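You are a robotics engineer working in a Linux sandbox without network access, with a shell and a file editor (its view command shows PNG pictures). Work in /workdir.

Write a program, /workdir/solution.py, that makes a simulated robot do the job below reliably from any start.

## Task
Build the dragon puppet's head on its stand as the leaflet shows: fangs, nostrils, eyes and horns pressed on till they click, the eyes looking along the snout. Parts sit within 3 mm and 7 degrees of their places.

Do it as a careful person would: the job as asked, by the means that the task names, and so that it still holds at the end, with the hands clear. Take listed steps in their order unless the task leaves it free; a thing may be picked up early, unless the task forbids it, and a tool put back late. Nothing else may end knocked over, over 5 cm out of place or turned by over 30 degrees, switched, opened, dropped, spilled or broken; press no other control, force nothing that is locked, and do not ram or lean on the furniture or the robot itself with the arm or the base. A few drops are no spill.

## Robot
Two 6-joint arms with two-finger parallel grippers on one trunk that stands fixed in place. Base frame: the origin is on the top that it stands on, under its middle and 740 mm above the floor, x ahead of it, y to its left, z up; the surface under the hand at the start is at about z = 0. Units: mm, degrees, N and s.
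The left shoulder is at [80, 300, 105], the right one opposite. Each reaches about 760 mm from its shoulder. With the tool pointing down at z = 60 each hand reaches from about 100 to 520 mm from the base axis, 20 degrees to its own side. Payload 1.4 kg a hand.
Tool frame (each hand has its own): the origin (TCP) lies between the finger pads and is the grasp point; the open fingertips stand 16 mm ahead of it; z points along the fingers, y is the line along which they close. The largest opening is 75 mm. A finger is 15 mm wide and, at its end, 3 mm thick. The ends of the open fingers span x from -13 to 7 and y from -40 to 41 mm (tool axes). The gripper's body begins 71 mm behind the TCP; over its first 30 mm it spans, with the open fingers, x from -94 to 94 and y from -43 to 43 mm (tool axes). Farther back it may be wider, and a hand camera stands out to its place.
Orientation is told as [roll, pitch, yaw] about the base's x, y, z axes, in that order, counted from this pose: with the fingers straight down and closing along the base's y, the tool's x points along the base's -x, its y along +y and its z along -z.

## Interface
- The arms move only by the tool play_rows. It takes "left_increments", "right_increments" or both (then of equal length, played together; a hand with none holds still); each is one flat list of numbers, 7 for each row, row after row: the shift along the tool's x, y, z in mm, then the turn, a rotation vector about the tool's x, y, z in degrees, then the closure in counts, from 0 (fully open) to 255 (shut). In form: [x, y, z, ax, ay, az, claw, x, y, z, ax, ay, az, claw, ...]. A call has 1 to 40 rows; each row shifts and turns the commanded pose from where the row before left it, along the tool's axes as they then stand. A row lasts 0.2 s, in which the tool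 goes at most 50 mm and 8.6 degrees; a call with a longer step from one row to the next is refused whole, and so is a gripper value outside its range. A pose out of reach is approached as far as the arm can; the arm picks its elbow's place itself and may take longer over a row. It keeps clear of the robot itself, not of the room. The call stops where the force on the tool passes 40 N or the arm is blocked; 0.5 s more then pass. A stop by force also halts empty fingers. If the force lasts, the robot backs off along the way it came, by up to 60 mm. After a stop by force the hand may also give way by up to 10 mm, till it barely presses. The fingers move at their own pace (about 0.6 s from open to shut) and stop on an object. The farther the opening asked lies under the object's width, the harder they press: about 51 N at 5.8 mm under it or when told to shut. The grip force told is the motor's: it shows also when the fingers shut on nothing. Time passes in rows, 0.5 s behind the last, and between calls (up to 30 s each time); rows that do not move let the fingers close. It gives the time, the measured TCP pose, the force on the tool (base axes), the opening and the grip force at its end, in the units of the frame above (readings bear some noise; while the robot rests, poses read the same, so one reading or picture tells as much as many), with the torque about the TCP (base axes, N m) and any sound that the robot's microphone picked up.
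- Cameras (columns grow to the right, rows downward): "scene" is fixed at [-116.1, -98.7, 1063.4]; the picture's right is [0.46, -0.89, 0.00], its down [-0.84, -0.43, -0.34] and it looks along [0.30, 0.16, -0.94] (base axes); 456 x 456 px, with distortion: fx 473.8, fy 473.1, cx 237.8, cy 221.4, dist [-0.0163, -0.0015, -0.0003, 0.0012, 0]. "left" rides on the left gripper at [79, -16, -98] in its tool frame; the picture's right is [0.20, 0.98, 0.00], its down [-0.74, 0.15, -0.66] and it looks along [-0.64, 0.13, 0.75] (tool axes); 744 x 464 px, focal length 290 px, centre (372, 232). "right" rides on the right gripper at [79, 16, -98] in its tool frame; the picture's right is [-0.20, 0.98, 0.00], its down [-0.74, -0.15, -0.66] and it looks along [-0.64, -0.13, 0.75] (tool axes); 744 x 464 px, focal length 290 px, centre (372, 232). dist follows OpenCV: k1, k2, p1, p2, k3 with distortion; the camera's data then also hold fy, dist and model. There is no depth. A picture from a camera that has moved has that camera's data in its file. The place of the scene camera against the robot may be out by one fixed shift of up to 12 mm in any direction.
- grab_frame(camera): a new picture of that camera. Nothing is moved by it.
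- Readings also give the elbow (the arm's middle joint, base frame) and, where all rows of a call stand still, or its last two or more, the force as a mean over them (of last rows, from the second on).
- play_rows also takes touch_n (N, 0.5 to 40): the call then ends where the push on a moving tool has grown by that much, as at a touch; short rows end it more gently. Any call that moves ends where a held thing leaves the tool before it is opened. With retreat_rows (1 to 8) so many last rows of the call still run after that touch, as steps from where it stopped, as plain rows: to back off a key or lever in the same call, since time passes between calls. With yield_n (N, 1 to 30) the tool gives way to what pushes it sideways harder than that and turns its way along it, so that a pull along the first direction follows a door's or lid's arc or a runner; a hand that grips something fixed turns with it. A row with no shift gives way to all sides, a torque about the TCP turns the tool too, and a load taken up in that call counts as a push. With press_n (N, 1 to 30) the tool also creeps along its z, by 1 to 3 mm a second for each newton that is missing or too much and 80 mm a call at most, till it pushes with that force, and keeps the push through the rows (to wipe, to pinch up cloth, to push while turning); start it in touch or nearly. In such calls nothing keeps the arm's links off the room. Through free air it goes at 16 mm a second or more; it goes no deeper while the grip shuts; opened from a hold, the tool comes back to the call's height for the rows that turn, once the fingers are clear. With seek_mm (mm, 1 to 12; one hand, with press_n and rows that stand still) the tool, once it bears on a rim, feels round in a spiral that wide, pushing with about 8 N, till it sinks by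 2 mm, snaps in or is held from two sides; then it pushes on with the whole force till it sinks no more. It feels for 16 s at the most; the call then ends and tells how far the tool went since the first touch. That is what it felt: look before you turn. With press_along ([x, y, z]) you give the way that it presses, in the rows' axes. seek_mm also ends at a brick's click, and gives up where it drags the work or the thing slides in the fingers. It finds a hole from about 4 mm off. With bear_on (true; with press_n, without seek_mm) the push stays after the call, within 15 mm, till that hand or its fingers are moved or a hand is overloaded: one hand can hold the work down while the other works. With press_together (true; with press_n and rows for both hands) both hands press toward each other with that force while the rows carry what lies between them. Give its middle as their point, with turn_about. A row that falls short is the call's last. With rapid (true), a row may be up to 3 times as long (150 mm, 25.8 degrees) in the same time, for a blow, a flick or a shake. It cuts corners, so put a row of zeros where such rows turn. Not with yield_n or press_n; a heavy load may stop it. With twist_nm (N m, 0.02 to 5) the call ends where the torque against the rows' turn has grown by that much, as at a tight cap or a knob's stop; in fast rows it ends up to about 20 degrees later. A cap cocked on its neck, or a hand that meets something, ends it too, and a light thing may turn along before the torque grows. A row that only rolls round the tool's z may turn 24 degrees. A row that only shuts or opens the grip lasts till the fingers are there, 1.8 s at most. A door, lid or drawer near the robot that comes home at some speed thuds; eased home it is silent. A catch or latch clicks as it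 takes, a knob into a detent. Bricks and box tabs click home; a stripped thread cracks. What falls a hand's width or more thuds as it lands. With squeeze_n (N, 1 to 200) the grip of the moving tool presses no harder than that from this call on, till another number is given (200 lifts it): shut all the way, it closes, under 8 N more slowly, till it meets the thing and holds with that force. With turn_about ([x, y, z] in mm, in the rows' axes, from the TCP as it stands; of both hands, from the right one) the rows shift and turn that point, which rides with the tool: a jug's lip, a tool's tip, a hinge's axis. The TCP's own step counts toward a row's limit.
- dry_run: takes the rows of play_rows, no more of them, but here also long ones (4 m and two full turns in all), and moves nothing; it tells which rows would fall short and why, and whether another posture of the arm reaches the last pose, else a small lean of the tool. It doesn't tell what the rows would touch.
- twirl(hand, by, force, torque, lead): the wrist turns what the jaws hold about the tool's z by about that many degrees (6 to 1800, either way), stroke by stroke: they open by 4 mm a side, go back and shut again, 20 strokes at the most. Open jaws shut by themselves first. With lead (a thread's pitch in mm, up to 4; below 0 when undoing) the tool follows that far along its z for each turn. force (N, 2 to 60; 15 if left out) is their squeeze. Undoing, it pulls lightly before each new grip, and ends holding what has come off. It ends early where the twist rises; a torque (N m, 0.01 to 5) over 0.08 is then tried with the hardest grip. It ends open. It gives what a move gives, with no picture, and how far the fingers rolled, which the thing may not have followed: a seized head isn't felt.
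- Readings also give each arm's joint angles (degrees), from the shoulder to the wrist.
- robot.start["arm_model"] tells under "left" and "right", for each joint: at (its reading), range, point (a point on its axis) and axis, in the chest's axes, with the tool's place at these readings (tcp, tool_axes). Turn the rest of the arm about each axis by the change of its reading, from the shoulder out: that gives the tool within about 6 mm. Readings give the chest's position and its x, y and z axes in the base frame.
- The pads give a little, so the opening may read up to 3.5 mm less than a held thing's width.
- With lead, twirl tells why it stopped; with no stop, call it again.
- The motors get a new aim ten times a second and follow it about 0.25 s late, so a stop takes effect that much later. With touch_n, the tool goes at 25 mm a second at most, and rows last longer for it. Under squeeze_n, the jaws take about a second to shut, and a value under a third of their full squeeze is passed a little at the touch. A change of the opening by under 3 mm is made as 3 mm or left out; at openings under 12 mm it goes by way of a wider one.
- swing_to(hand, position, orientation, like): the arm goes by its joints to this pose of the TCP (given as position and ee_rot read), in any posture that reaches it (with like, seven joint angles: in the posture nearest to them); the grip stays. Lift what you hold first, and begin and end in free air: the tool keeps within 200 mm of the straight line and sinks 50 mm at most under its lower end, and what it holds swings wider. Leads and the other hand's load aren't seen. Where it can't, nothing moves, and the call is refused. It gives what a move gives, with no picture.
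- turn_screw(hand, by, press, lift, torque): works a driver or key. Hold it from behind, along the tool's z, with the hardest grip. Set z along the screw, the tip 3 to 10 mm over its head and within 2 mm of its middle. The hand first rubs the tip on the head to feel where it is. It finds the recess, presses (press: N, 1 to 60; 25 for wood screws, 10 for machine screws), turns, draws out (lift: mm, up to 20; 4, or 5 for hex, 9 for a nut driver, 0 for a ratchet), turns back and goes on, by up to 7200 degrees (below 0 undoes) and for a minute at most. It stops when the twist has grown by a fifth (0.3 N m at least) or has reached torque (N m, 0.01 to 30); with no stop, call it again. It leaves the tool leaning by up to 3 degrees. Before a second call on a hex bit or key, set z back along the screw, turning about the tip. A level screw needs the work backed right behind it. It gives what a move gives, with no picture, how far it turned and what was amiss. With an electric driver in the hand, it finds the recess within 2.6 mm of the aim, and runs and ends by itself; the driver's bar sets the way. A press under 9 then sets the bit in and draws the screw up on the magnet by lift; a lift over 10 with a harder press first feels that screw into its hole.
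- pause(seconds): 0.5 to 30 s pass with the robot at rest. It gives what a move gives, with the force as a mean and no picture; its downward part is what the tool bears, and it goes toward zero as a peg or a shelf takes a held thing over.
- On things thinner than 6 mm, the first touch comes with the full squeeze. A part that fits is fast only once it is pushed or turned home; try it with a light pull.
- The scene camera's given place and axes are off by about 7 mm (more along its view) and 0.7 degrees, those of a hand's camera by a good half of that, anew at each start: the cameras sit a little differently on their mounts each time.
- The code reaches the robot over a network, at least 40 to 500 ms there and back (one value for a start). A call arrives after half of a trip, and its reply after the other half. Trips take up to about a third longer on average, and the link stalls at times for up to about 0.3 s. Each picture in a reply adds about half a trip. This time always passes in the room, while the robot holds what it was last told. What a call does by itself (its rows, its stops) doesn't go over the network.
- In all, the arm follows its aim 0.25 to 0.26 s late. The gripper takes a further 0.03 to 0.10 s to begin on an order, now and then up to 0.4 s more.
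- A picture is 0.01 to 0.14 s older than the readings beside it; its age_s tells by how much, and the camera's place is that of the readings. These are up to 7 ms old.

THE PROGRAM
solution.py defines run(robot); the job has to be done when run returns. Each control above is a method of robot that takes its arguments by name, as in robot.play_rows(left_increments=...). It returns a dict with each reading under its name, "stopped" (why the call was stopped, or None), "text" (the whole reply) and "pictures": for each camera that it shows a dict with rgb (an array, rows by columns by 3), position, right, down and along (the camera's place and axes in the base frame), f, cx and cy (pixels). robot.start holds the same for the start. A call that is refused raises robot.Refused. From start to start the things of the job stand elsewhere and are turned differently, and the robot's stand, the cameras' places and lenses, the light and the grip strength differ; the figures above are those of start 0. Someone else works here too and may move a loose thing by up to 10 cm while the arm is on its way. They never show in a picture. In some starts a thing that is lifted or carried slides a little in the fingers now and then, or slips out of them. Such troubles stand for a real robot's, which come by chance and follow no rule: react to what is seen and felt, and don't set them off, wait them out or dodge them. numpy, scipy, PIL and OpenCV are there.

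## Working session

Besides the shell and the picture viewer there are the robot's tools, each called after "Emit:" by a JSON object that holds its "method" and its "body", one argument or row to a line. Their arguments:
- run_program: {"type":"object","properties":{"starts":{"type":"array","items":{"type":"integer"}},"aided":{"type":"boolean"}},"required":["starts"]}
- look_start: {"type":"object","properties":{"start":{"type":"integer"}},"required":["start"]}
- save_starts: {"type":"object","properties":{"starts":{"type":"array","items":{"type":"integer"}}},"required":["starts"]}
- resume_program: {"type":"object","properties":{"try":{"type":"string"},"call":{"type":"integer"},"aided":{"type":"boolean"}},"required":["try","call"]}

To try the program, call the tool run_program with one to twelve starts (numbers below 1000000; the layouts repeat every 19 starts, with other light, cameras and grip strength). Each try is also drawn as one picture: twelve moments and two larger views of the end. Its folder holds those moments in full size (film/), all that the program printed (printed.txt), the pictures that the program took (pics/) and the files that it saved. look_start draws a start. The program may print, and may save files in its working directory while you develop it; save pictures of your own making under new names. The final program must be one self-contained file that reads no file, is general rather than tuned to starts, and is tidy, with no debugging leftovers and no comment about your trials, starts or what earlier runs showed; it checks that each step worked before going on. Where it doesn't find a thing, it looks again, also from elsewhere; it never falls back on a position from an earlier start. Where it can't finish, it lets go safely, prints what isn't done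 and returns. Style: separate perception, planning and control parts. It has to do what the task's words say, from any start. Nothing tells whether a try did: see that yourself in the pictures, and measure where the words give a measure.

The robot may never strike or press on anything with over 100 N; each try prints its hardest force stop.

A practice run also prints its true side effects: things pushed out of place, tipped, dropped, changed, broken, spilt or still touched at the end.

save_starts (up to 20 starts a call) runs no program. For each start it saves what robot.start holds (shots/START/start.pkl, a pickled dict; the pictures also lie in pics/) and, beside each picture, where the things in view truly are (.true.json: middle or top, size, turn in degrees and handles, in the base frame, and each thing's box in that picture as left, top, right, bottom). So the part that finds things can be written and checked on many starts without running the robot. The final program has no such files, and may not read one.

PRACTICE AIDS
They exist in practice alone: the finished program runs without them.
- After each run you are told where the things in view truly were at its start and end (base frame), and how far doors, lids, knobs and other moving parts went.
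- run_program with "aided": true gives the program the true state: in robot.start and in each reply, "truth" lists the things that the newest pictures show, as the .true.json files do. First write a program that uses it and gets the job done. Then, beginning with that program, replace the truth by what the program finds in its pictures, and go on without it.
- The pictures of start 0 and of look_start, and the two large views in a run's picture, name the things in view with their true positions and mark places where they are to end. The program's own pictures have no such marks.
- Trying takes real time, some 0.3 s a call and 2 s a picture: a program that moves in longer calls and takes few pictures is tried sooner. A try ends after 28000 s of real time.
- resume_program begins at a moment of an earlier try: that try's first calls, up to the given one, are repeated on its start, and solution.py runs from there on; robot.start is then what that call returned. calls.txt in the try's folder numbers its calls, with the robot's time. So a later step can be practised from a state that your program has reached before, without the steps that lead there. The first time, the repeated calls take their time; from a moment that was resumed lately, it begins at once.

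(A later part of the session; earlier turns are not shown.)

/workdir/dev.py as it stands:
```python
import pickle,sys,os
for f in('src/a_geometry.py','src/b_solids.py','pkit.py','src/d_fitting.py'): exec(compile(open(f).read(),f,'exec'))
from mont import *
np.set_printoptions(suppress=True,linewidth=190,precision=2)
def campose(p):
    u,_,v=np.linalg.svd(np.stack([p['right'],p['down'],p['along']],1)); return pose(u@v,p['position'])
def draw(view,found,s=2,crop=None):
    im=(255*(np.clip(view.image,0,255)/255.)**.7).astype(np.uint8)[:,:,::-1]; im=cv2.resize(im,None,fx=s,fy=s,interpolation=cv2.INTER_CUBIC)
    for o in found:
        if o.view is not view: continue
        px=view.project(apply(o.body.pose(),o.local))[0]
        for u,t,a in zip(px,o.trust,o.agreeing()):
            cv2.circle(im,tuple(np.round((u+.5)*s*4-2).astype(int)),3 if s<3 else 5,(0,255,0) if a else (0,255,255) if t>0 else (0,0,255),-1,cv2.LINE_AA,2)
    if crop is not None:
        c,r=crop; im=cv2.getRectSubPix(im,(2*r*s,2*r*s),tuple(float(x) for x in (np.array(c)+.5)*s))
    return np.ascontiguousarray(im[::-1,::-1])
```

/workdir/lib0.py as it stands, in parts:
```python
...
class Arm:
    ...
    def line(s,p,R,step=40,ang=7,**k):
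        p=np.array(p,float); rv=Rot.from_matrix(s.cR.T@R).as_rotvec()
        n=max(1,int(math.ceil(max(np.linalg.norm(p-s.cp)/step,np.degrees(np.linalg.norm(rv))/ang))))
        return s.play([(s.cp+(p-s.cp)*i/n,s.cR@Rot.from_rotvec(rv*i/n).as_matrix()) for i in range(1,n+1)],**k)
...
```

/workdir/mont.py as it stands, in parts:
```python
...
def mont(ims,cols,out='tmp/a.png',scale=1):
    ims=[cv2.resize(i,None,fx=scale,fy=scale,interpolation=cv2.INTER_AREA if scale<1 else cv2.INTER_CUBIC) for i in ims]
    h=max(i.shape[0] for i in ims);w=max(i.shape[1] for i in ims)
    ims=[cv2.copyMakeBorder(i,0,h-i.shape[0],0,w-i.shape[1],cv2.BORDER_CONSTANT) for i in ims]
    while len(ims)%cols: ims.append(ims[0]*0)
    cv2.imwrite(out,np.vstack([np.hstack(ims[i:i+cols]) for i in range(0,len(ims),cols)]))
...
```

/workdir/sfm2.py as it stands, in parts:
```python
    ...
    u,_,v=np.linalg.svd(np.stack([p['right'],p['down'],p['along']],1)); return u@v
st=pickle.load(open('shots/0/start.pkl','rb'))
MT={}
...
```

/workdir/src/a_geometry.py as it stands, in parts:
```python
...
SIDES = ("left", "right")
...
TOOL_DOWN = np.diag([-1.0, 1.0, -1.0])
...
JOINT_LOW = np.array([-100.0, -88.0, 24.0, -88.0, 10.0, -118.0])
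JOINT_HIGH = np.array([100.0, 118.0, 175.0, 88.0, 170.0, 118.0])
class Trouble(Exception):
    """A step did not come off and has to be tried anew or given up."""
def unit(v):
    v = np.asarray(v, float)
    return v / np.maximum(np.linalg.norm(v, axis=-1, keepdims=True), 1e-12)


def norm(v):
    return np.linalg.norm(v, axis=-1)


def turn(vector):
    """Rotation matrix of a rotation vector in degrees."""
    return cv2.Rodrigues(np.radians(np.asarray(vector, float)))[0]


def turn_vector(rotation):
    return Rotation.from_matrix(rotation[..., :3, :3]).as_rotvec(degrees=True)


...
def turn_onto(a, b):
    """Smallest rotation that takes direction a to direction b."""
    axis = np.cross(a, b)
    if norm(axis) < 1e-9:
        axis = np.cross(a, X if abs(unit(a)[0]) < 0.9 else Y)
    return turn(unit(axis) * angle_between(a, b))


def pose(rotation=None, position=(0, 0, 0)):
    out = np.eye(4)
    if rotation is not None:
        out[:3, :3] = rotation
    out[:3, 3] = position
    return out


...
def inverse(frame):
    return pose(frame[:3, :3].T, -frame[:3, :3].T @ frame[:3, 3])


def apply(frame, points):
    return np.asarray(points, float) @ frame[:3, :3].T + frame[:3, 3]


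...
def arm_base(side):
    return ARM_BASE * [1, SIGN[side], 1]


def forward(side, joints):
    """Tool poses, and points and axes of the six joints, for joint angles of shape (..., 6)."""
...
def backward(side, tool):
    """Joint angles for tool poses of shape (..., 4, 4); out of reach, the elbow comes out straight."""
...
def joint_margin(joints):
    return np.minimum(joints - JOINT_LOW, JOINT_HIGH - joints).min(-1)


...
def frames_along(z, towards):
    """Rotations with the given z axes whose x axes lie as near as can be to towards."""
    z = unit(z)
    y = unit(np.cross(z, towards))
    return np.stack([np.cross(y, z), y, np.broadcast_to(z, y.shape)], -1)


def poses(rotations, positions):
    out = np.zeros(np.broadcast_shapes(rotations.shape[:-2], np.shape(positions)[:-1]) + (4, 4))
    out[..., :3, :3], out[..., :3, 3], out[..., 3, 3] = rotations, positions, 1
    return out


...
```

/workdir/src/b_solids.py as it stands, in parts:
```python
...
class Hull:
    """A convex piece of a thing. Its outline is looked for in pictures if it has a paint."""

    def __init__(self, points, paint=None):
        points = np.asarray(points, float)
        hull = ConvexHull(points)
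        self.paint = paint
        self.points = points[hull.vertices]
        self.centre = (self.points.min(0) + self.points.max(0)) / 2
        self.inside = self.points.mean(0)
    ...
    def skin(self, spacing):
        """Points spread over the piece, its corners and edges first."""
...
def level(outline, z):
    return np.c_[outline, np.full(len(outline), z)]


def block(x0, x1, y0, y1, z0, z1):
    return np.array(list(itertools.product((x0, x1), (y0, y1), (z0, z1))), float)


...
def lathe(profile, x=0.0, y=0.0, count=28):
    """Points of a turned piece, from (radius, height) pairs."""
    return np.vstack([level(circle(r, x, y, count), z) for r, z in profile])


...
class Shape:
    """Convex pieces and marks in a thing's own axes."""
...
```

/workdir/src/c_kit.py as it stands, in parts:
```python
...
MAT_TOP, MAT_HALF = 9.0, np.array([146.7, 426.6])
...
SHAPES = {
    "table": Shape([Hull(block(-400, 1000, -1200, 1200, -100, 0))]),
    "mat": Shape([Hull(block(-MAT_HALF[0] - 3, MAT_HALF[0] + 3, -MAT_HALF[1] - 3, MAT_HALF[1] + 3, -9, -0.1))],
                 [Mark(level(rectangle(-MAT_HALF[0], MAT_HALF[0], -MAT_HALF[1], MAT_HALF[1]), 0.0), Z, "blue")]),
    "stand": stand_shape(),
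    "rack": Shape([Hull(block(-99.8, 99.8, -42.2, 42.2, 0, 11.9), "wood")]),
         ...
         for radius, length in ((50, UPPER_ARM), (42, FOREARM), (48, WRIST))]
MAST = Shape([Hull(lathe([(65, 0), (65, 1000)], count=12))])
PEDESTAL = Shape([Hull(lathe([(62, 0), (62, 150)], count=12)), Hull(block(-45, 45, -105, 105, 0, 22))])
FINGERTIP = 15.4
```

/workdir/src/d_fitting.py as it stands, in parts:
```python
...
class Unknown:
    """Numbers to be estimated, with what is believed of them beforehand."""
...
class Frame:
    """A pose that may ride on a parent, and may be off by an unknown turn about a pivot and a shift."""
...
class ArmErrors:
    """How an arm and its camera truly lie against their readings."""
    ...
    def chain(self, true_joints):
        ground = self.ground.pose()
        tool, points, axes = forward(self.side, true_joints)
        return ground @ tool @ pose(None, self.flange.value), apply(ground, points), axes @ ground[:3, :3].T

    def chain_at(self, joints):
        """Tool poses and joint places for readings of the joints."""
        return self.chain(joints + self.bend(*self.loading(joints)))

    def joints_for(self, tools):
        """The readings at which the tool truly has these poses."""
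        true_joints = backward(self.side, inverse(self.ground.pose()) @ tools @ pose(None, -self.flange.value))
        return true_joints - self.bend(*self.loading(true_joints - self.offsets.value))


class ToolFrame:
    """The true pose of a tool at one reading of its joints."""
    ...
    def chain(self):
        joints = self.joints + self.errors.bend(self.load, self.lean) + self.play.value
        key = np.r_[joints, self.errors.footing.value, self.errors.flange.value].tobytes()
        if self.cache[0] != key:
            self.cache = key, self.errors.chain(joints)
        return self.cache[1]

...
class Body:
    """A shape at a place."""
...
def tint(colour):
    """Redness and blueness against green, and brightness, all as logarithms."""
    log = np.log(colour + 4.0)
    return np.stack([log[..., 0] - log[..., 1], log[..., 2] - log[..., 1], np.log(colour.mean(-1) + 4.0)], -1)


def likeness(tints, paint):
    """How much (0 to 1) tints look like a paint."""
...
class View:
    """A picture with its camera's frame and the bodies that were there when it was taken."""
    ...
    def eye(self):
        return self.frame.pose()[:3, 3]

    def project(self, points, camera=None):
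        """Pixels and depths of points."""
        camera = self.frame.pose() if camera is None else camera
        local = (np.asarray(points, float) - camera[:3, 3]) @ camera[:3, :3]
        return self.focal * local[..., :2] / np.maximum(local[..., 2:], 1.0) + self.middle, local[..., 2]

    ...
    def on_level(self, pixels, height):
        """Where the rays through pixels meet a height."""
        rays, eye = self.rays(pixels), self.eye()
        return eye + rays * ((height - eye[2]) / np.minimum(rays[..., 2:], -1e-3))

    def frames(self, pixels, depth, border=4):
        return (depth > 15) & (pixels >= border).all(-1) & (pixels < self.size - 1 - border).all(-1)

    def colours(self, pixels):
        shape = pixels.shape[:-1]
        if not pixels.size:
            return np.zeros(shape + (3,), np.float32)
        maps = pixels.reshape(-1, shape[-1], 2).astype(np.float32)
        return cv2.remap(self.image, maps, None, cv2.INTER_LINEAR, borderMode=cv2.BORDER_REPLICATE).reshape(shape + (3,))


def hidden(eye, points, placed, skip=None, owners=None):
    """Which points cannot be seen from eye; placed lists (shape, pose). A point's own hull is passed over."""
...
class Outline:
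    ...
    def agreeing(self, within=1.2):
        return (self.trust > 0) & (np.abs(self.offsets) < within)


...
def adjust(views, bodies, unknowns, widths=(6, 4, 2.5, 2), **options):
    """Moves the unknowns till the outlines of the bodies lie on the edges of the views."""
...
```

View /workdir/tmp/a.png

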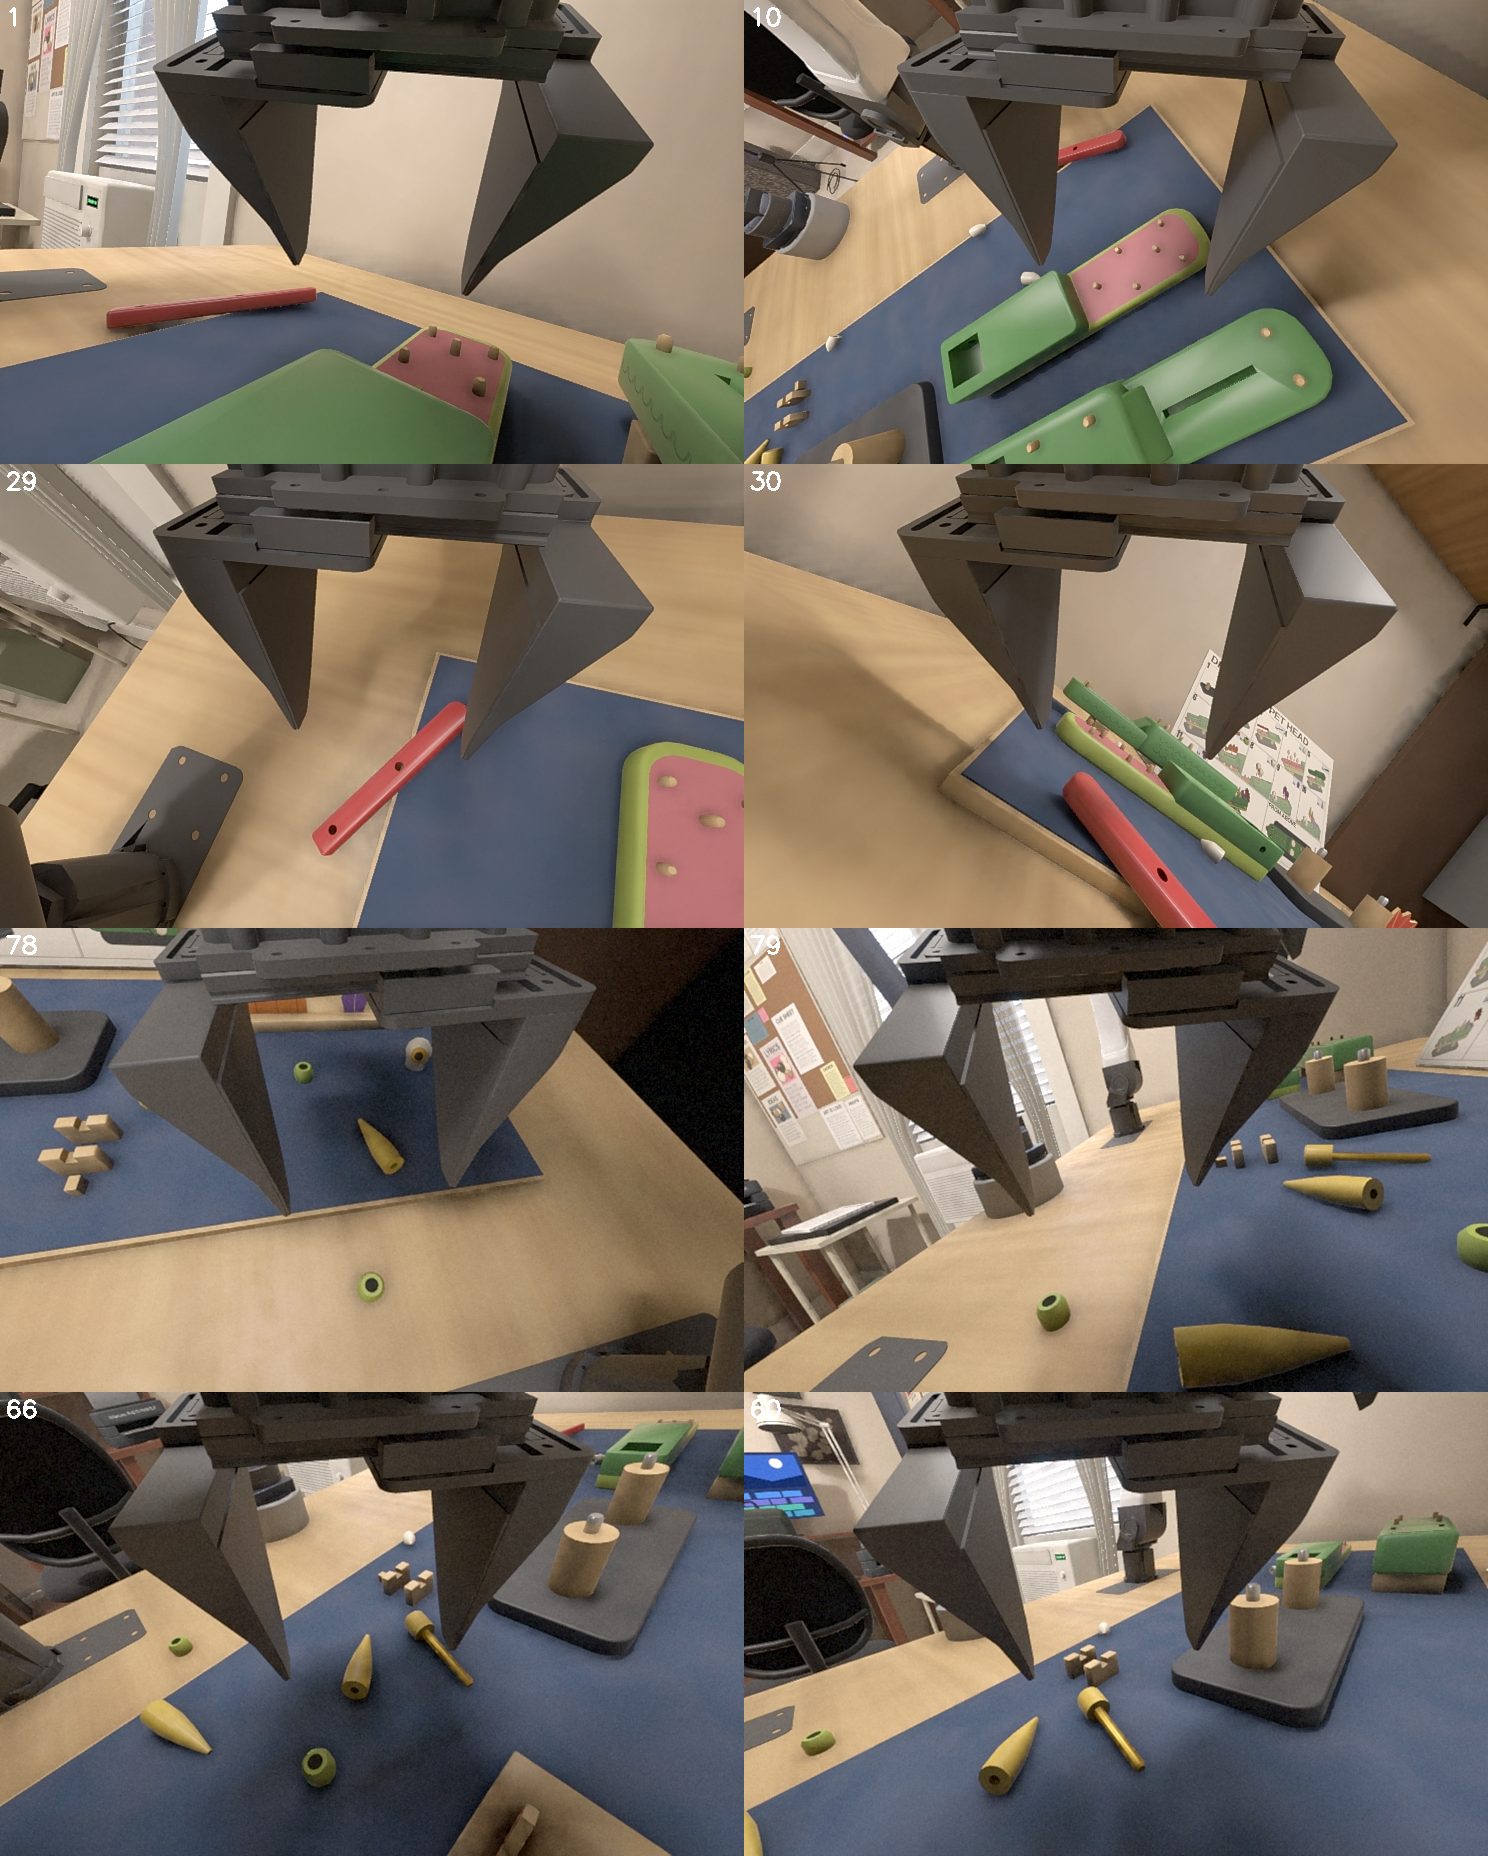

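```bash
cd /workdir && cat > src/f_space.py <<'E'


# ======================================================================
# Planning: keeping clear, paths and viewpoints
# ======================================================================

RANDOM = np.random.default_rng(0)
FAR = 30.0
ROOMY = 14.0


@functools.cache
def finger_balls(s):
    tip = np.vstack([block(-4.5, 6.8, 0, 2.6 * s, FINGERTIP, FINGERTIP), block(-34, 7, 0, 8.4 * s, -18, -18)])
    end = np.vstack([block(-4.5, 6.8, 0, 2.6 * s, FINGERTIP, FINGERTIP), block(-18, 7, 0, 5.3 * s, 0, 0)])
    rest = [level(hull.skin(15), 2.0) for hull in FINGERS[s].hulls[1:]]
    return np.vstack([level(Hull(end).skin(4.5), 0.0), level(Hull(tip).skin(8), 0.0)] + rest)


def hand_balls(side, opening):
    fingers = [finger_balls(s) + [0, s * opening / 2, 0, 0] for s in (1, -1)]
    return np.vstack(fingers + [PALM.balls(26, 6.0), CAMERA_BOX[side].balls(22, 5.0)])


def load_balls(shape, in_hand):
    balls = shape.balls(max(5.0, round(shape.radius / 7)), 0.0)
    return level(apply(in_hand, balls[:, :3]), 0.0)


def from_segment(points, start, end):
    along = (end - start)[:, None]
    offset = points - start[:, None]
    share = np.clip((offset * along).sum(-1) / (along * along).sum(-1), 0, 1)
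    return norm(offset - along * share[..., None])


class Space:
    """The things that one arm has to keep clear of."""

    def __init__(self, errors, bodies):
        self.errors, self.boxes = errors, []
        for body in bodies:
            frame = body.pose()
            for hull in body.shape.hulls:
                centre, extent = apply(frame, hull.centre), np.abs(frame[:3, :3]) @ hull.half
                self.boxes.append((centre, frame[:3, :3], hull.half, hull.rounding, extent))
        self.centres = np.array([box[0] for box in self.boxes])
        self.extents = np.array([box[4] for box in self.boxes])

    def distances(self, points, limit=FAR):
        """Distance from each point to the nearest thing, up to a limit."""
        flat = points.reshape(-1, 3)
        out = np.full(len(flat), limit)
        low, high = self.centres - self.extents - limit, self.centres + self.extents + limit
        columns = np.ascontiguousarray(flat.T)
        for index in np.nonzero((low < columns.max(1)).all(1) & (high > columns.min(1)).all(1))[0]:
            near = np.nonzero((columns[2] < high[index, 2]) & (columns[1] > low[index, 1]) & (columns[1] < high[index, 1])
                              & (columns[0] > low[index, 0]) & (columns[0] < high[index, 0]))[0]
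            if len(near):
                centre, axes, half, rounding, _ = self.boxes[index]
                x, y, z = (np.abs((flat[near] - centre) @ axes) - half + [rounding, rounding, 0]).T
                side = np.hypot(np.maximum(x, 0), np.maximum(y, 0)) + np.minimum(np.maximum(x, y), 0) - rounding
                distance = np.hypot(np.maximum(side, 0), np.maximum(z, 0)) + np.minimum(np.maximum(side, z), 0)
                out[near] = np.minimum(out[near], distance)
        return out.reshape(points.shape[:-1])

    def clearance(self, joints, opening, load=np.zeros((0, 4))):
        """The least gap of the arm, its hand and its load for each row of joint readings."""
        joints = np.atleast_2d(joints)
        if not len(joints):
            return np.zeros(0)
        tool, points, axes = self.errors.chain_at(joints)
        base, shoulder, elbow, wrist, hand, _ = np.moveaxis(points, 1, 0)
        balls = np.vstack([hand_balls(self.errors.side, opening), load])
        centres = balls[:, :3] @ tool[:, :3, :3].transpose(0, 2, 1) + tool[:, None, :3, 3]
        gaps = [(self.distances(centres) - balls[:, 3]).min(1)]
        links = [shoulder + (elbow - shoulder) * k for k in np.linspace(0.4, 1, 5)]
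        links += [elbow + (wrist - elbow) * k for k in np.linspace(0.15, 1, 7)]
        links += [(wrist + hand) / 2] + [hand + k * axes[:, 4] for k in (-35, 0, 35)]
        gaps.append(self.distances(np.stack(links, 1), FAR + 46).min(1) - 46)
        coarse = np.r_[np.arange(0, len(balls), 3)]
        for start, end, radius in ((base - 40 * Z, base + 10 * Z, 62), (base - 105 * Z, base, 50),
                                   (shoulder, elbow, 48), (elbow, elbow + 0.75 * (wrist - elbow), 34)):
            gaps.append(from_segment(centres[:, coarse], start, end).min(1) - radius)
        return np.min(gaps, 0)


LEVERS = np.array([7.0, 8.0, 7.0, 4.5, 3.5, 2.5])


def stretch(a, b):
    """About how far (mm) the arm's parts go between two postures."""
    return norm((a - b) * LEVERS)


def between(a, b, step):
    return a + (b - a) * np.linspace(0, 1, int(stretch(a, b) / step) + 2)[:, None]


def find_path(space, start, goal, opening, load=np.zeros((0, 4)), room=ROOMY):
    """Corners of a clear path of the joints. Near its ends it may be as tight as they are."""
    ends = np.array([start, goal])
    tight = np.minimum(space.clearance(ends, opening, load) - 1.0, room)

    def clear(a, b):
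        joints = between(a, b, 14)
        needed = np.minimum(room, (tight + 0.06 * stretch(joints[:, None], ends)).min(1))
        return all((space.clearance(joints[k::4], opening, load) > needed[k::4]).all() for k in (2, 0, 1, 3))

    if clear(start, goal):
        return [start, goal]
    trees = [[(start, None)], [(goal, None)]]

    def grow(tree, towards, most):
        node = tree[int(np.argmin(stretch(np.array([node[0] for node in tree]), towards)))]
        distance = stretch(node[0], towards)
        joints = node[0] + (towards - node[0]) * min(1.0, most / max(distance, 1e-6))
        if not clear(node[0], joints):
            return None
        tree.append((joints, node))
        return tree[-1]

    def trace(node):
        return [] if node is None else trace(node[1]) + [node[0]]

    for attempt in range(1200):
        tree, other = trees[attempt % 2], trees[1 - attempt % 2]
        centre = tree[0][0] + (other[0][0] - tree[0][0]) * RANDOM.random() ** 2 + [0, -10, -5, -5, 0, 0]
        towards = np.clip(centre + RANDOM.normal(size=6) * RANDOM.uniform(4, 40), JOINT_LOW + 3, JOINT_HIGH - 3)
        new = grow(tree, towards, RANDOM.uniform(40, 320))
        met = new and grow(other, new[0], np.inf)
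        if met:
            path = trace(new) + trace(met)[-2::-1]
            return shortened(path if attempt % 2 == 0 else path[::-1], clear)
    raise Trouble("no clear path")


def shortened(path, clear):
    out, index = [path[0]], 0
    while index < len(path) - 1:
        index = next(k for k in range(len(path) - 1, index, -1) if k == index + 1 or clear(path[index], path[k]))
        out.append(path[index])
    return out


def reachable(joints, margin=3.0):
    return joint_margin(joints) > margin


def viewpoints(errors, targets, distances, flattest, count=12000):
    """Joint readings at which the hand's camera has one of the targets in the open part of its picture."""
    rise = RANDOM.uniform(math.sin(math.radians(flattest)), 1, count)
    bearing = RANDOM.uniform(0, 2 * math.pi, count)
    back = np.c_[np.sqrt(1 - rise ** 2)[:, None] * np.c_[np.cos(bearing), np.sin(bearing)], rise]
    ray = np.c_[RANDOM.uniform(-0.55, 0.55, count), RANDOM.uniform(-0.55, -0.3, count), np.ones(count)]
    axes = frames_along(-back, RANDOM.normal(size=(count, 3))) @ frames_along(ray, X).transpose(0, 2, 1)
    eyes = targets[RANDOM.integers(len(targets), size=count)] + back * RANDOM.uniform(*distances, count)[:, None]
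    cameras = poses(axes, eyes)
    joints = errors.joints_for(cameras @ inverse(errors.mount))
    good = reachable(joints, 5) & (joints[:, 2] > 36)
    return joints[good], cameras[good]


def in_open_view(cameras, points):
    """For each camera and point, whether it lies in the part of the picture that the hand leaves open."""
    local = (points - cameras[:, None, :3, 3]) @ cameras[:, :3, :3]
    across, down = (local[..., k] / np.maximum(local[..., 2], 1) for k in (0, 1))
    return (local[..., 2] > 40) & (np.abs(across) < 1.2) & (down > -0.74) & (down < np.maximum(-0.2, np.abs(across) - 0.62))


def covering_views(spaces, cells, distances, times, most, room, seen_from=()):
    """A few postures (side, joints) from which each of the cells is seen the given number of times."""
    options = []
    for side, space in spaces.items():
        joints, cameras = (found[:350] for found in viewpoints(space.errors, cells, distances, 45))
        good = space.clearance(joints, 75) > room
        options += [(side, *pair) for pair in zip(joints[good], cameras[good])]
    if not options:
        return []
    cameras = np.array([option[2] for option in options])
    sight = cameras[:, None, :3, 3] - cells
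    worth = in_open_view(cameras, cells) * (unit(sight)[..., 2] > 0.5) * np.clip(2.6 - 1.6 * norm(sight) / distances[1], 0, 1)
    placed = [(body.shape, body.pose()) for body in seen_from]
    if placed:
        for row, camera in zip(worth, cameras):
            shown = np.nonzero(row)[0]
            row[shown[hidden(camera[:3, 3], cells[shown], placed)]] = 0
    count, chosen = np.zeros(len(cells)), []
    while len(chosen) < most:
        gain = worth @ np.clip(times - count, 0, None) ** 2
        best = gain.argmax()
        if gain[best] < 0.004 * len(cells):
            break
        chosen.append(options[best][:2])
        count += worth[best]
        alike = (unit(sight) * unit(sight[best])).sum(-1)
        worth = worth * np.where(worth[best] > 0, np.clip((1 - alike) / 0.1, 0, 1), 1)
    return chosen
E
cat > src/h_control.py <<'E'


# ======================================================================
# Control
# ======================================================================

STIFFNESS = np.radians([80.0, 80.0, 80.0, 10.0, 10.0, 10.0])
STICTION = np.array([0.15, 0.3, 0.3, 0.12, 0.15, 0.15])
FULL_OPENING = 75.0


def read_pose(reply, side):
    rotation = Rotation.from_euler("xyz", reply[side + "_ee_rot"], degrees=True).as_matrix()
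    return pose(rotation @ TOOL_DOWN, reply[side + "_position"])


class Rig:
    """The robot, with the newest readings of both arms."""

    def __init__(self, robot):
        self.robot = robot
        self.arms = {side: Arm(self, side, robot.start) for side in SIDES}

    def call(self, control, **arguments):
        try:
            reply = getattr(self.robot, control)(**arguments)
        except self.robot.Refused as refusal:
            raise Trouble(f"{control} was refused: {refusal}") from refusal
        for arm in self.arms.values():
            arm.read(reply)
        return reply

    def picture(self, camera):
        return self.robot.grab_frame(camera=camera)["pictures"][camera]


class Arm:
    """One arm, driven by its joint angles. aim is where the motors were last told to go."""

    def __init__(self, rig, side, start):
        self.rig, self.side = rig, side
        self.joints = backward(side, read_pose(start, side))
        self.aim, self.turned_at = self.joints.copy(), self.joints.copy()
        self.headings, self.claw = np.zeros(6), 0.0
        self.lags = {1: STICTION.copy(), -1: -STICTION}
        self.sounds = []
        self.read(start)

    def read(self, reply):
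        self.joints = backward(self.side, read_pose(reply, self.side))
        self.opening, self.force = reply[self.side + "_opening"], np.array(reply[self.side + "_contact_force"])
        step = self.joints - self.turned_at
        moved = np.abs(step) > 0.07
        self.headings = np.where(moved, np.clip(self.headings + step / 0.12, -1, 1), self.headings)
        self.turned_at = np.where(moved, self.joints, self.turned_at)

    def play(self, aims, **options):
        """Sends one row for each aim. A stop leaves the aim about where the arm is, and is Trouble."""
        aims = np.clip(aims, JOINT_LOW - [0, 0, 8, 0, 6, 0], JOINT_HIGH + [0, 0, 0, 0, 6, 0])
        for first in range(0, len(aims), 40):
            tools = forward(self.side, np.vstack([self.aim, aims[first:first + 40]]))[0]
            steps = np.linalg.inv(tools[:-1]) @ tools[1:]
            rows = np.c_[steps[:, :3, 3], turn_vector(steps), np.full(len(steps), self.claw)]
            reply = self.rig.call("play_rows", **{self.side + "_increments": rows.ravel().tolist()}, **options)
            self.aim = aims[first:first + 40][-1]
            self.sounds += heard(reply)
            if reply["stopped"] or "out of reach" in reply["text"]:
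                self.aim = self.joints.copy()
                raise Trouble(f"the {self.side} arm was stopped: {reply['stopped'] or 'out of reach'}")

    def paced(self, start, end, step, easing=0.0):
        """Aims from start to end, at most step (mm) apart and closer near the ends."""
        fine = between(start, end, 2.0)
        tools = forward(self.side, fine)[0]
        relative = np.linalg.inv(tools[:-1]) @ tools[1:]
        length = np.max([norm(relative[:, :3, 3]), norm(turn_vector(relative)) * 5.5,
                         stretch(fine[:-1], fine[1:]) * 0.6], 0) + 1e-9
        along = np.cumsum(length) - length / 2
        pace = np.minimum(step, 6 + easing * np.minimum(along, along[-1] - along)) if easing else step
        clock = np.r_[0, np.cumsum(length / pace)]
        shares = np.interp(np.linspace(0, clock[-1], math.ceil(clock[-1]) + 1)[1:], clock, np.linspace(0, 1, len(fine)))
        return start + (end - start) * shares[:, None]

    def follow(self, path, step=42.0):
        """Goes along the corners of a path of the joints and comes to rest."""
        droop = (self.lags[1] + self.lags[-1]) / 2
        corners = [self.aim] + [joints + droop for joints in path[1:]]
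        aims = [self.paced(a, b, step, 0.7) for a, b in zip(corners, corners[1:])]
        self.play(np.vstack(aims + [corners[-1]]))

    def grip(self, opening, **options):
        self.claw = float(np.clip(255 * (1 - opening / FULL_OPENING), 0, 255))
        self.play(np.array([self.aim] * 3), **options)


def heard(reply):
    return [line for line in reply["text"].split("\n") if "sound" in line.lower()]
E
cat > src/e_world.py <<'E'


# ======================================================================
# Perception: what is known of the workplace
# ======================================================================

def camera_pose(picture):
    u, _, v = np.linalg.svd(np.stack([picture["right"], picture["down"], picture["along"]], 1))
    return pose(u @ v, picture["position"])


def fixed(kind, shape, frame):
    return Body(kind, shape, Frame(frame))


def hand_bodies(tool, opening):
    return ([Body("finger", FINGERS[s], Frame(pose(None, s * opening / 2 * Y), parent=tool)) for s in (1, -1)]
            + [Body("arm", PALM, Frame(np.eye(4), parent=tool))])


def link_bodies(tool):
    points = tool.chain()[1]
    return [fixed("arm", shape, pose(turn_onto(Z, end - start), start))
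            for shape, start, end in zip(LINKS, points[1:4], points[2:5])]


def arm_bodies(tool, opening):
    camera = Body("arm", CAMERA_BOX[tool.errors.side], Frame(np.eye(4), parent=tool))
    return hand_bodies(tool, opening) + link_bodies(tool) + [camera]
E
cat > v.py <<'E'
exec(open('dev.py').read())
s=pickle.load(open('shots/0/start.pkl','rb')); p=s['pictures']['scene']; print({k:v for k,v in p.items() if k!='rgb'}); print({k:v for k,v in s['pictures']['left'].items() if k!='rgb'})
v=View(p['rgb'].astype(np.float32),p['f'],(p['cx'],p['cy']),Frame(campose(p)))
print(v.on_level(np.array([[226,322.],[245,322],[208,322]]),0),v.on_level(np.array([[226,322.],[245,322]]),40))
ims=[]
for k in range(19):
    p=pickle.load(open(f'shots/{k}/start.pkl','rb'))['pictures']['scene']; v=View(p['rgb'].astype(np.float32),p['f'],(p['cx'],p['cy']),Frame(campose(p)))
    U,V=np.meshgrid(np.arange(800,-700,-4.),np.arange(800,-100,-4.)); px=v.project(np.stack([V,U,0*U+9],-1))[0].astype(np.float32)
    im=cv2.remap(p['rgb'][:,:,::-1],px,None,cv2.INTER_LINEAR); im=(255*(im/255.)**.6).astype(np.uint8); cv2.putText(im,str(k),(5,20),0,.6,(0,255,255),2); ims.append(im)
mont(ims,4)
E
python3 v.py
```

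```text
{'position': array([-116.1,  -98.7, 1063.4]), 'right': array([ 0.46, -0.89,  0.  ]), 'down': array([-0.84, -0.43, -0.34]), 'along': array([ 0.3 ,  0.16, -0.94]), 'f': 473.8, 'cx': 237.8, 'cy': 221.4, 'fy': 473.1, 'dist': array([-0.02, -0.  , -0.  ,  0.  ,  0.  ]), 'model': 'radial', 'age_s': 0.128}
{'position': array([320. , 282.4, 202.9]), 'right': array([-0.2 ,  0.98, -0.  ]), 'down': array([0.75, 0.16, 0.64]), 'along': array([ 0.63,  0.13, -0.77]), 'f': 289.6, 'cx': 372.0, 'cy': 232.0, 'age_s': 0.022}
[[  0.78  -8.91   0.  ]
 [ 20.1  -46.32   0.  ]
 [-17.53  26.52   0.  ]] [[ -3.62 -12.29  40.  ]
 [ 14.98 -48.29  40.  ]]
```

View /workdir/tmp/a.png

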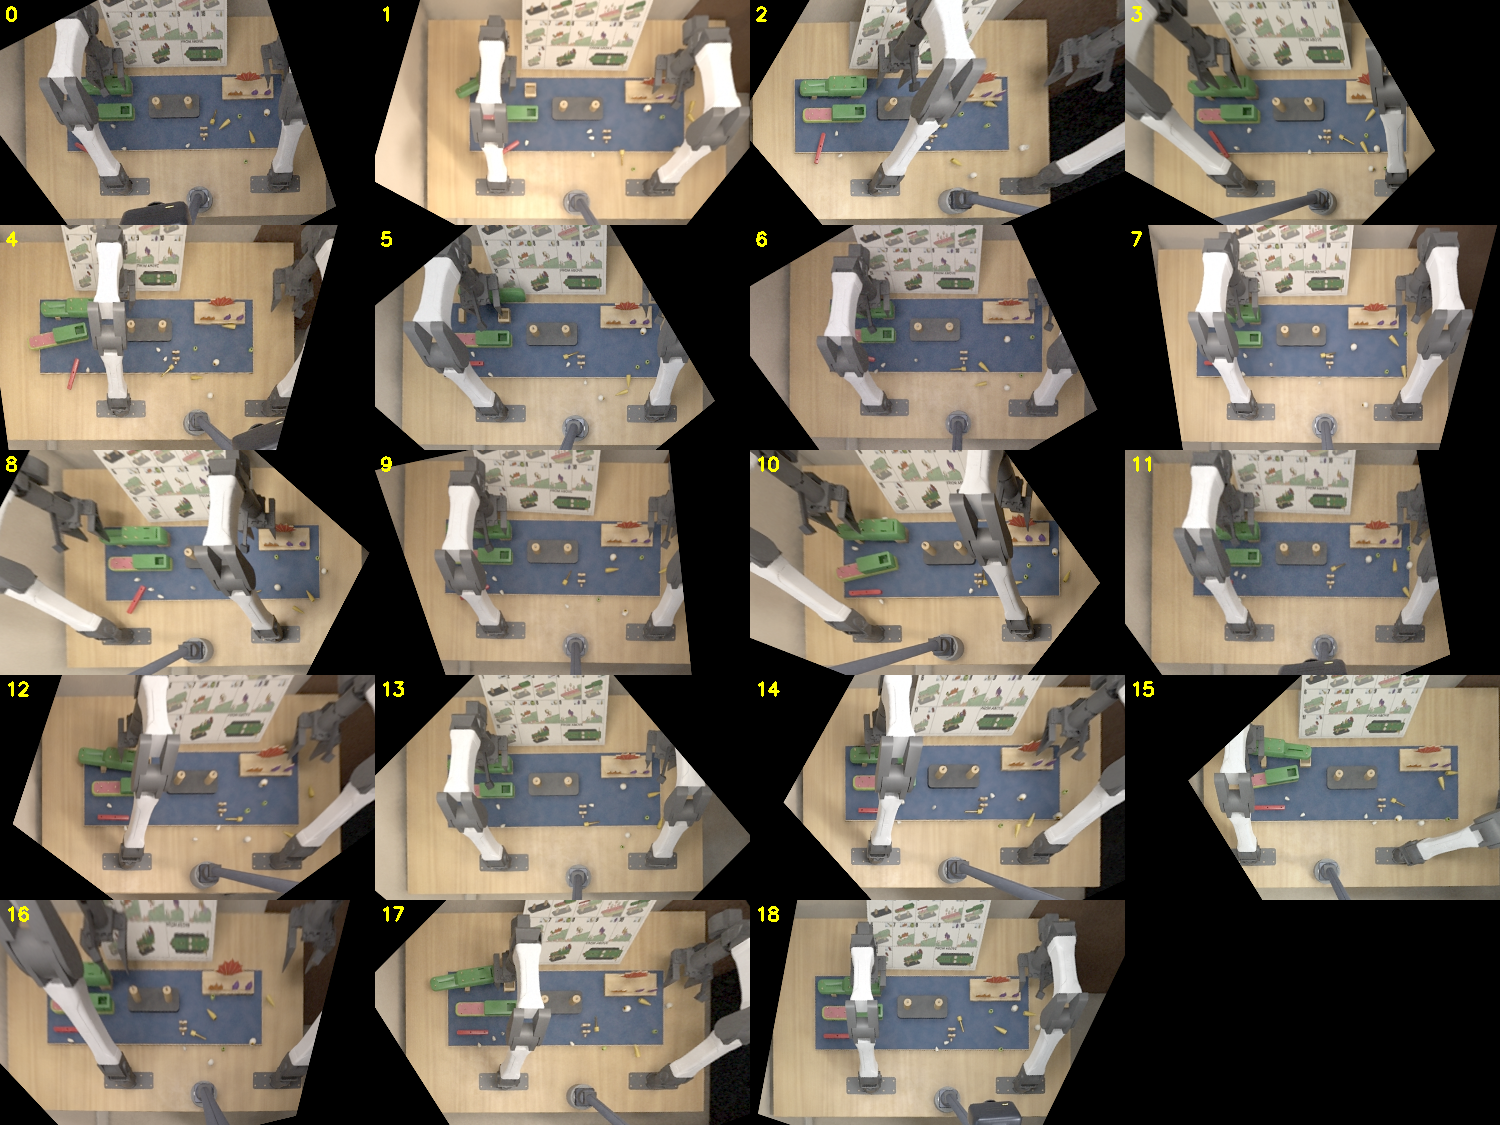

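```bash
cd /workdir && cat >> src/e_world.py <<'E'


def grid(*ranges):
    return np.stack(np.meshgrid(*ranges, indexing="ij"), -1)


def leaning_board(width, height, thickness):
    return block(0, thickness, -width / 2, width / 2, 0, height)


def agreement(found):
    """The share of the outlines that lies on edges of the right paint."""
    return sum((o.trust * o.agreeing()).sum() for o in found) / (2 + sum(len(o.trust) for o in found))


def find_mat(view):
    """The mat's pose from a picture that shows most of it."""
    def painted(points, paint):
        pixels, depth = view.project(points)
        return likeness(tint(view.colours(pixels)), paint) * view.frames(pixels, depth)

    cell = 4.0
    flat = grid(np.arange(0, 760, cell), np.arange(-800, 800, cell), [MAT_TOP])[:, :, 0]
    blue = cv2.morphologyEx((painted(flat, "blue") > 0.5).astype(np.uint8), cv2.MORPH_OPEN, np.ones((9, 9)))
    if blue.sum() * cell ** 2 < 1.2 * MAT_HALF.prod():
        raise Trouble("the mat is not in sight")
    middle, best = flat[blue > 0].mean(0), []
    for yaw in range(-30, 31, 2):
        points = middle + (flat - [380, 0, MAT_TOP]) @ turn(yaw * Z).T
        fit = cv2.blur(painted(points, "blue") - 0.5 * painted(points, "wood") - 0.05,
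                       tuple(int(2 * half / cell) for half in MAT_HALF[::-1]))
        best.append((fit.max(), yaw, points[np.unravel_index(fit.argmax(), fit.shape)]))
    _, yaw, centre = max(best, key=lambda option: option[0])
    mat = Body("mat", SHAPES["mat"], Frame(pose(turn(yaw * Z), centre), Unknown([0.01, 0.01, 3, 20, 20, 0.01])))
    view.bodies = [mat]
    adjust([view], [mat], [mat.frame.error], (8, 5, 3))
    mat.frame = Frame(mat.pose(), Unknown([0.001, 0.001, 0.6, 8, 8, 0.001]))
    return mat


class World:
    """The things on the table and the arms' errors, as far as the pictures have told."""

    def __init__(self, start):
        self.errors = {side: ArmErrors(side, inverse(read_pose(start, side)) @ camera_pose(start["pictures"][side]))
                       for side in SIDES}
        self.gains = {camera: np.ones(3, np.float32) for camera in SIDES + ("scene",)}
        self.furniture = [fixed("table", SHAPES["table"], np.eye(4)), fixed("arm", MAST, np.eye(4))]
        self.pedestals = {side: fixed("arm", PEDESTAL, pose(None, arm_base(side) * [1, 1, 0])) for side in SIDES}
        self.mat = self.stand = None
        self.landmarks, self.unexplored, self.loose, self.built = [], [], [], []
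        self.held = {side: None for side in SIDES}

    def things(self):
        return self.furniture + self.landmarks + self.loose + self.built

    def tool(self, arm):
        return ToolFrame(self.errors[arm.side], arm.joints, arm.headings)

    def space(self, arm, other, without=()):
        """What an arm has to keep clear of while the other one stays put."""
        bodies = self.things() + self.unexplored + [self.pedestals[other.side]]
        bodies += arm_bodies(self.tool(other), other.opening)
        return Space(self.errors[arm.side], [body for body in bodies if body not in without])

    def image(self, camera, picture):
        return cv2.GaussianBlur(picture["rgb"].astype(np.float32), (0, 0), 0.6) * self.gains[camera]

    def scene_view(self, picture):
        lens = np.array([[picture["f"], 0, picture["cx"]], [0, picture["f"], picture["cy"]], [0, 0, 1]])
        image = cv2.undistort(self.image("scene", picture), lens, np.asarray(picture.get("dist", np.zeros(5))))
        return View(image, picture["f"], lens[:2, 2] - 0.5, Frame(camera_pose(picture)))

    def hand_view(self, picture, arm, other):
        errors, tool = self.errors[arm.side], self.tool(arm)
        view = View(self.image(arm.side, picture), picture["f"], (picture["cx"] - 0.5, picture["cy"] - 0.5),
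                    Frame(errors.mount, errors.seating, parent=tool), tool=tool)
        view.hand = hand_bodies(tool, arm.opening)
        view.robot = (view.hand + link_bodies(tool)[:2] + arm_bodies(self.tool(other), other.opening)
                      + list(self.pedestals.values()))
        view.bodies = self.things() + view.robot
        return view
E
python3 - <<'E'
s=open('/workdir/src/h_control.py').read()
a=s.index('def read_pose'); b=s.index('class Rig')
rp=s[a:b]; open('/workdir/src/h_control.py','w').write(s[:a]+s[b:])
s=open('/workdir/src/e_world.py').read(); s=s.replace('def fixed(',rp+'def fixed(',1); open('/workdir/src/e_world.py','w').write(s)
s=open('/workdir/src/c_kit.py').read()
s=s.replace("MAST = Shape([Hull(lathe([(65, 0), (65, 1000)], count=12))])","MAST = Shape([Hull(lathe([(52, 0), (52, 1000)], count=12))])")
s=s.replace("PEDESTAL = Shape([Hull(lathe([(62, 0), (62, 150)], count=12)), Hull(block(-45, 45, -105, 105, 0, 22))])","PEDESTAL = Shape([Hull(lathe([(56, 0), (56, 150)], count=12)), Hull(block(-40, 40, -105, 105, 0, 6))])")
open('/workdir/src/c_kit.py','w').write(s)
E
cat > src/i_job.py <<'E'


# ======================================================================
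# The job
# ======================================================================

PARKED = np.array([-70.0, -15.0, 70.0, 70.0, 90.0, 0.0])


class Builder:
    """Puts the head together, step by step."""

    def __init__(self, robot):
        self.rig, self.world = Rig(robot), World(robot.start)
        self.arms = self.rig.arms

    def other(self, arm):
        return self.arms[OTHER[arm.side]]

    def space(self, arm, without=()):
        return self.world.space(arm, self.other(arm), without)

    def look(self, arm):
        return self.world.hand_view(self.rig.picture(arm.side), arm, self.other(arm))

    def travel(self, arm, goal, room=ROOMY):
        arm.follow(find_path(self.space(arm), arm.joints, goal, arm.opening, room=room))

    def tour(self, stops, room):
        """Takes a picture at each of the postures, one arm after the other."""
        views = []
        for side, arm in self.arms.items():
            left = [joints for whose, joints in stops if whose == side]
            while left:
                goal = left.pop(int(np.argmin(stretch(np.array(left), arm.joints))))
                self.travel(arm, goal, room)
                views.append(self.look(arm))
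            self.travel(arm, PARKED, room)
        return views

    def survey(self):
        world = self.world
        for arm in self.arms.values():
            raised = arm.joints - [0, 25, 0, 0, 0, 0]
            arm.follow([arm.joints, raised, PARKED])
        world.mat = find_mat(world.scene_view(self.rig.picture("scene")))
        world.landmarks.append(world.mat)
        mat = world.mat.pose()
        world.unexplored = [fixed("unknown", Shape([Hull(block(-230, 300, -700, 700, 0, 75))]), mat),
                            fixed("unknown", Shape([Hull(leaning_board(1400, 600, 200))]),
                                  mat @ pose(turn(22 * Y), [MAT_HALF[0] + 20, 0, -MAT_TOP]))]
        cells = apply(mat, grid(np.arange(-250, 190, 35.0), np.arange(-540, 541, 35.0), [0]).reshape(-1, 3))
        stops = covering_views({side: self.space(arm) for side, arm in self.arms.items()}, cells, (230, 330), 4, 22, 40)
        return self.tour(stops, 35)


def run(robot):
    Builder(robot).survey()
E
cat > build.sh <<'E'
#!/bin/sh
# usage: build.sh [dev tail]
cat src/*.py $@ > solution.py
E
chmod +x build.sh
cat > devlog.py <<'E'


import pickle
class Recorder:
    def __init__(s,robot): s._r=robot; s.start=robot.start; s.Refused=robot.Refused; s.log=[]
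    def __getattr__(s,name):
        f=getattr(s._r,name)
        def g(**k):
            d=f(**k); s.log.append((name,k,d)); return d
        return g
E
cat > tail_survey.py <<'E'
def run(robot):
    r=Recorder(robot); b=Builder(r); shots=[]; look=b.look
    def lk(arm):
        v=look(arm); shots.append((r.log[-1][2],arm.side,{s:dict(side=s,joints=a.joints,headings=a.headings,opening=a.opening,aim=a.aim) for s,a in b.arms.items()})); return v
    b.look=lk; t=time.process_time()
    try: b.survey()
    finally:
        print('cpu',time.process_time()-t,len(shots),b.world.mat.pose()[:3,3])
        pickle.dump((r.start,[d for n,k,d in r.log if k.get('camera')=='scene'],shots),open('survey.pkl','wb'))
E
cat > sim0.py <<'E'
# kinematic stand-in for the robot: no physics, start pictures only
import glob,pickle,sys
for f in sorted(glob.glob('src/*.py')): exec(compile(open(f).read(),f,'exec'))
np.set_printoptions(suppress=True,linewidth=190,precision=2)
class Fake:
    class Refused(Exception): pass
    def __init__(s,k):
        s.start=pickle.load(open(f'shots/{k}/start.pkl','rb')); s.T={x:read_pose(s.start,x) for x in SIDES}; s.op={x:75. for x in SIDES}; s.rows=s.calls=s.pics=0
    def reply(s):
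        d=dict(stopped=None,text='')
        for x in SIDES:
            d[x+'_position']=s.T[x][:3,3].copy(); d[x+'_ee_rot']=Rotation.from_matrix(s.T[x][:3,:3]@TOOL_DOWN).as_euler('xyz',degrees=True); d[x+'_opening']=s.op[x]; d[x+'_contact_force']=[0,0,0]
        return d
    def play_rows(s,**k):
        s.calls+=1
        for x in SIDES:
            for r in np.reshape(k.get(x+'_increments',[]),(-1,7)):
                assert norm(r[:3])<50 and norm(r[3:6])<8.6,r
                s.T[x]=s.T[x]@pose(turn(r[3:6]),r[:3]); s.op[x]=75*(1-r[6]/255); s.rows+=1
        return s.reply()
    def grab_frame(s,camera): s.pics+=1; return dict(pictures=s.start['pictures'])
if __name__=='__main__':
    for k in map(int,sys.argv[1:]):
        r=Fake(k); t=time.time(); b=Builder(r); v=b.survey(); m=b.world.mat.pose()
        print(k,m[:3,3],turn_vector(m),[x.tool.errors.side[0] for x in v].count('l'),len(v),r.calls,r.rows,round(time.time()-t,1))
E
python3 sim0.py 0 1 2 4 8 15 16 2>&1 | tail -20
```

```text
0 [351.24 107.09   9.  ] [-0.   -0.    0.97] 0 0 4 48 0.6
1 [341.87  -7.7    9.  ] [-0.    0.   -0.17] 0 0 4 48 0.5
2 [342.44 196.94   9.  ] [-0.    0.    0.62] 0 0 4 48 0.5
4 [356.68 215.72   9.  ] [0.   0.   0.09] 0 0 4 48 0.5
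8 [351.24 -49.76   9.  ] [0.   0.   0.64] 0 0 4 48 0.5
15 [ 366.75 -103.5     9.  ] [-0.   -0.    0.54] 0 0 4 48 0.5
16 [372.71 179.36   9.  ] [ 0.   -0.   -0.15] 0 0 4 48 0.5
```

```bash
cd /workdir && sed -i 's/block(-230, 300, -700, 700, 0, 75)/block(-230, 300, -700, 700, 0, 90)/; s/\[MAT_HALF\[0\] + 20, 0, -MAT_TOP\]/[MAT_HALF[0], 0, -MAT_TOP]/; s/4, 22, 40)/4, 22, 26)/; s/tour(stops, 35)/tour(stops, 22)/' src/i_job.py && python3 sim0.py 0 1 2 4 8 15 16 2>&1 | tail -20
```

```text
0 [351.24 107.09   9.  ] [-0.   -0.    0.97] 0 0 4 48 0.6
1 [341.87  -7.7    9.  ] [-0.    0.   -0.17] 0 0 4 48 0.6
2 [342.44 196.94   9.  ] [-0.    0.    0.62] 0 0 4 48 0.6
4 [356.68 215.72   9.  ] [0.   0.   0.09] 0 0 4 48 0.6
8 [351.24 -49.76   9.  ] [0.   0.   0.64] 0 0 4 48 0.6
15 [ 366.75 -103.5     9.  ] [-0.   -0.    0.54] 0 0 4 48 0.6
16 [372.71 179.36   9.  ] [ 0.   -0.   -0.15] 0 0 4 48 0.6
```

```bash
cd /workdir && cat > v.py <<'E'
__name__='x';exec(open('sim0.py').read())
r=Fake(0);b=Builder(r);b.survey()
a=b.arms['left'];sp=b.space(a)
j,c=viewpoints(sp.errors,np.array([[350,300,9.]]),(230,330),45);print(len(j))
cl=sp.clearance(j,75);print(np.percentile(cl,[5,25,50,75,95,100]))
tool,points,axes=sp.errors.chain_at(j);base, shoulder, elbow, wrist, hand, _ = np.moveaxis(points, 1, 0)
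balls=hand_balls('left',75);print(len(balls),len(finger_balls(1)))
centres = balls[:, :3] @ tool[:, :3, :3].transpose(0, 2, 1) + tool[:, None, :3, 3]
print(np.percentile(from_segment(centres,elbow,elbow+.75*(wrist-elbow)).min(1),[0,5,50]))
E
python3 v.py
```

```text
2729
[-47.53 -16.38  14.5   24.    24.    24.  ]
453 175
[65.92 83.42 97.74]
```

```bash
cd /workdir && sed -i 's/^FAR = 30.0/FAR = 36.0/; s/level(hull.skin(15), 2.0)/level(hull.skin(20), 2.5)/; s/level(Hull(tip).skin(8), 0.0)/level(Hull(tip).skin(10), 0.0)/' src/f_space.py && python3 sim0.py 0 1 2 4 8 15 16 2>&1 | tail -20
```

```text
0 [351.24 107.09   9.  ] [-0.   -0.    0.97] 11 22 27 487 1.1
1 [341.87  -7.7    9.  ] [-0.    0.   -0.17] 11 22 26 481 1.1
2 [342.44 196.94   9.  ] [-0.    0.    0.62] 14 22 26 434 1.0
4 [356.68 215.72   9.  ] [0.   0.   0.09] 12 22 26 442 1.0
8 [351.24 -49.76   9.  ] [0.   0.   0.64] 11 22 26 512 0.9
15 [ 366.75 -103.5     9.  ] [-0.   -0.    0.54] 9 22 26 438 0.9
16 [372.71 179.36   9.  ] [ 0.   -0.   -0.15] 15 22 27 462 0.9
```

```bash
cd /workdir && ./build.sh devlog.py tail_survey.py && python3 -c "import solution"
```

```text
(no output)
```

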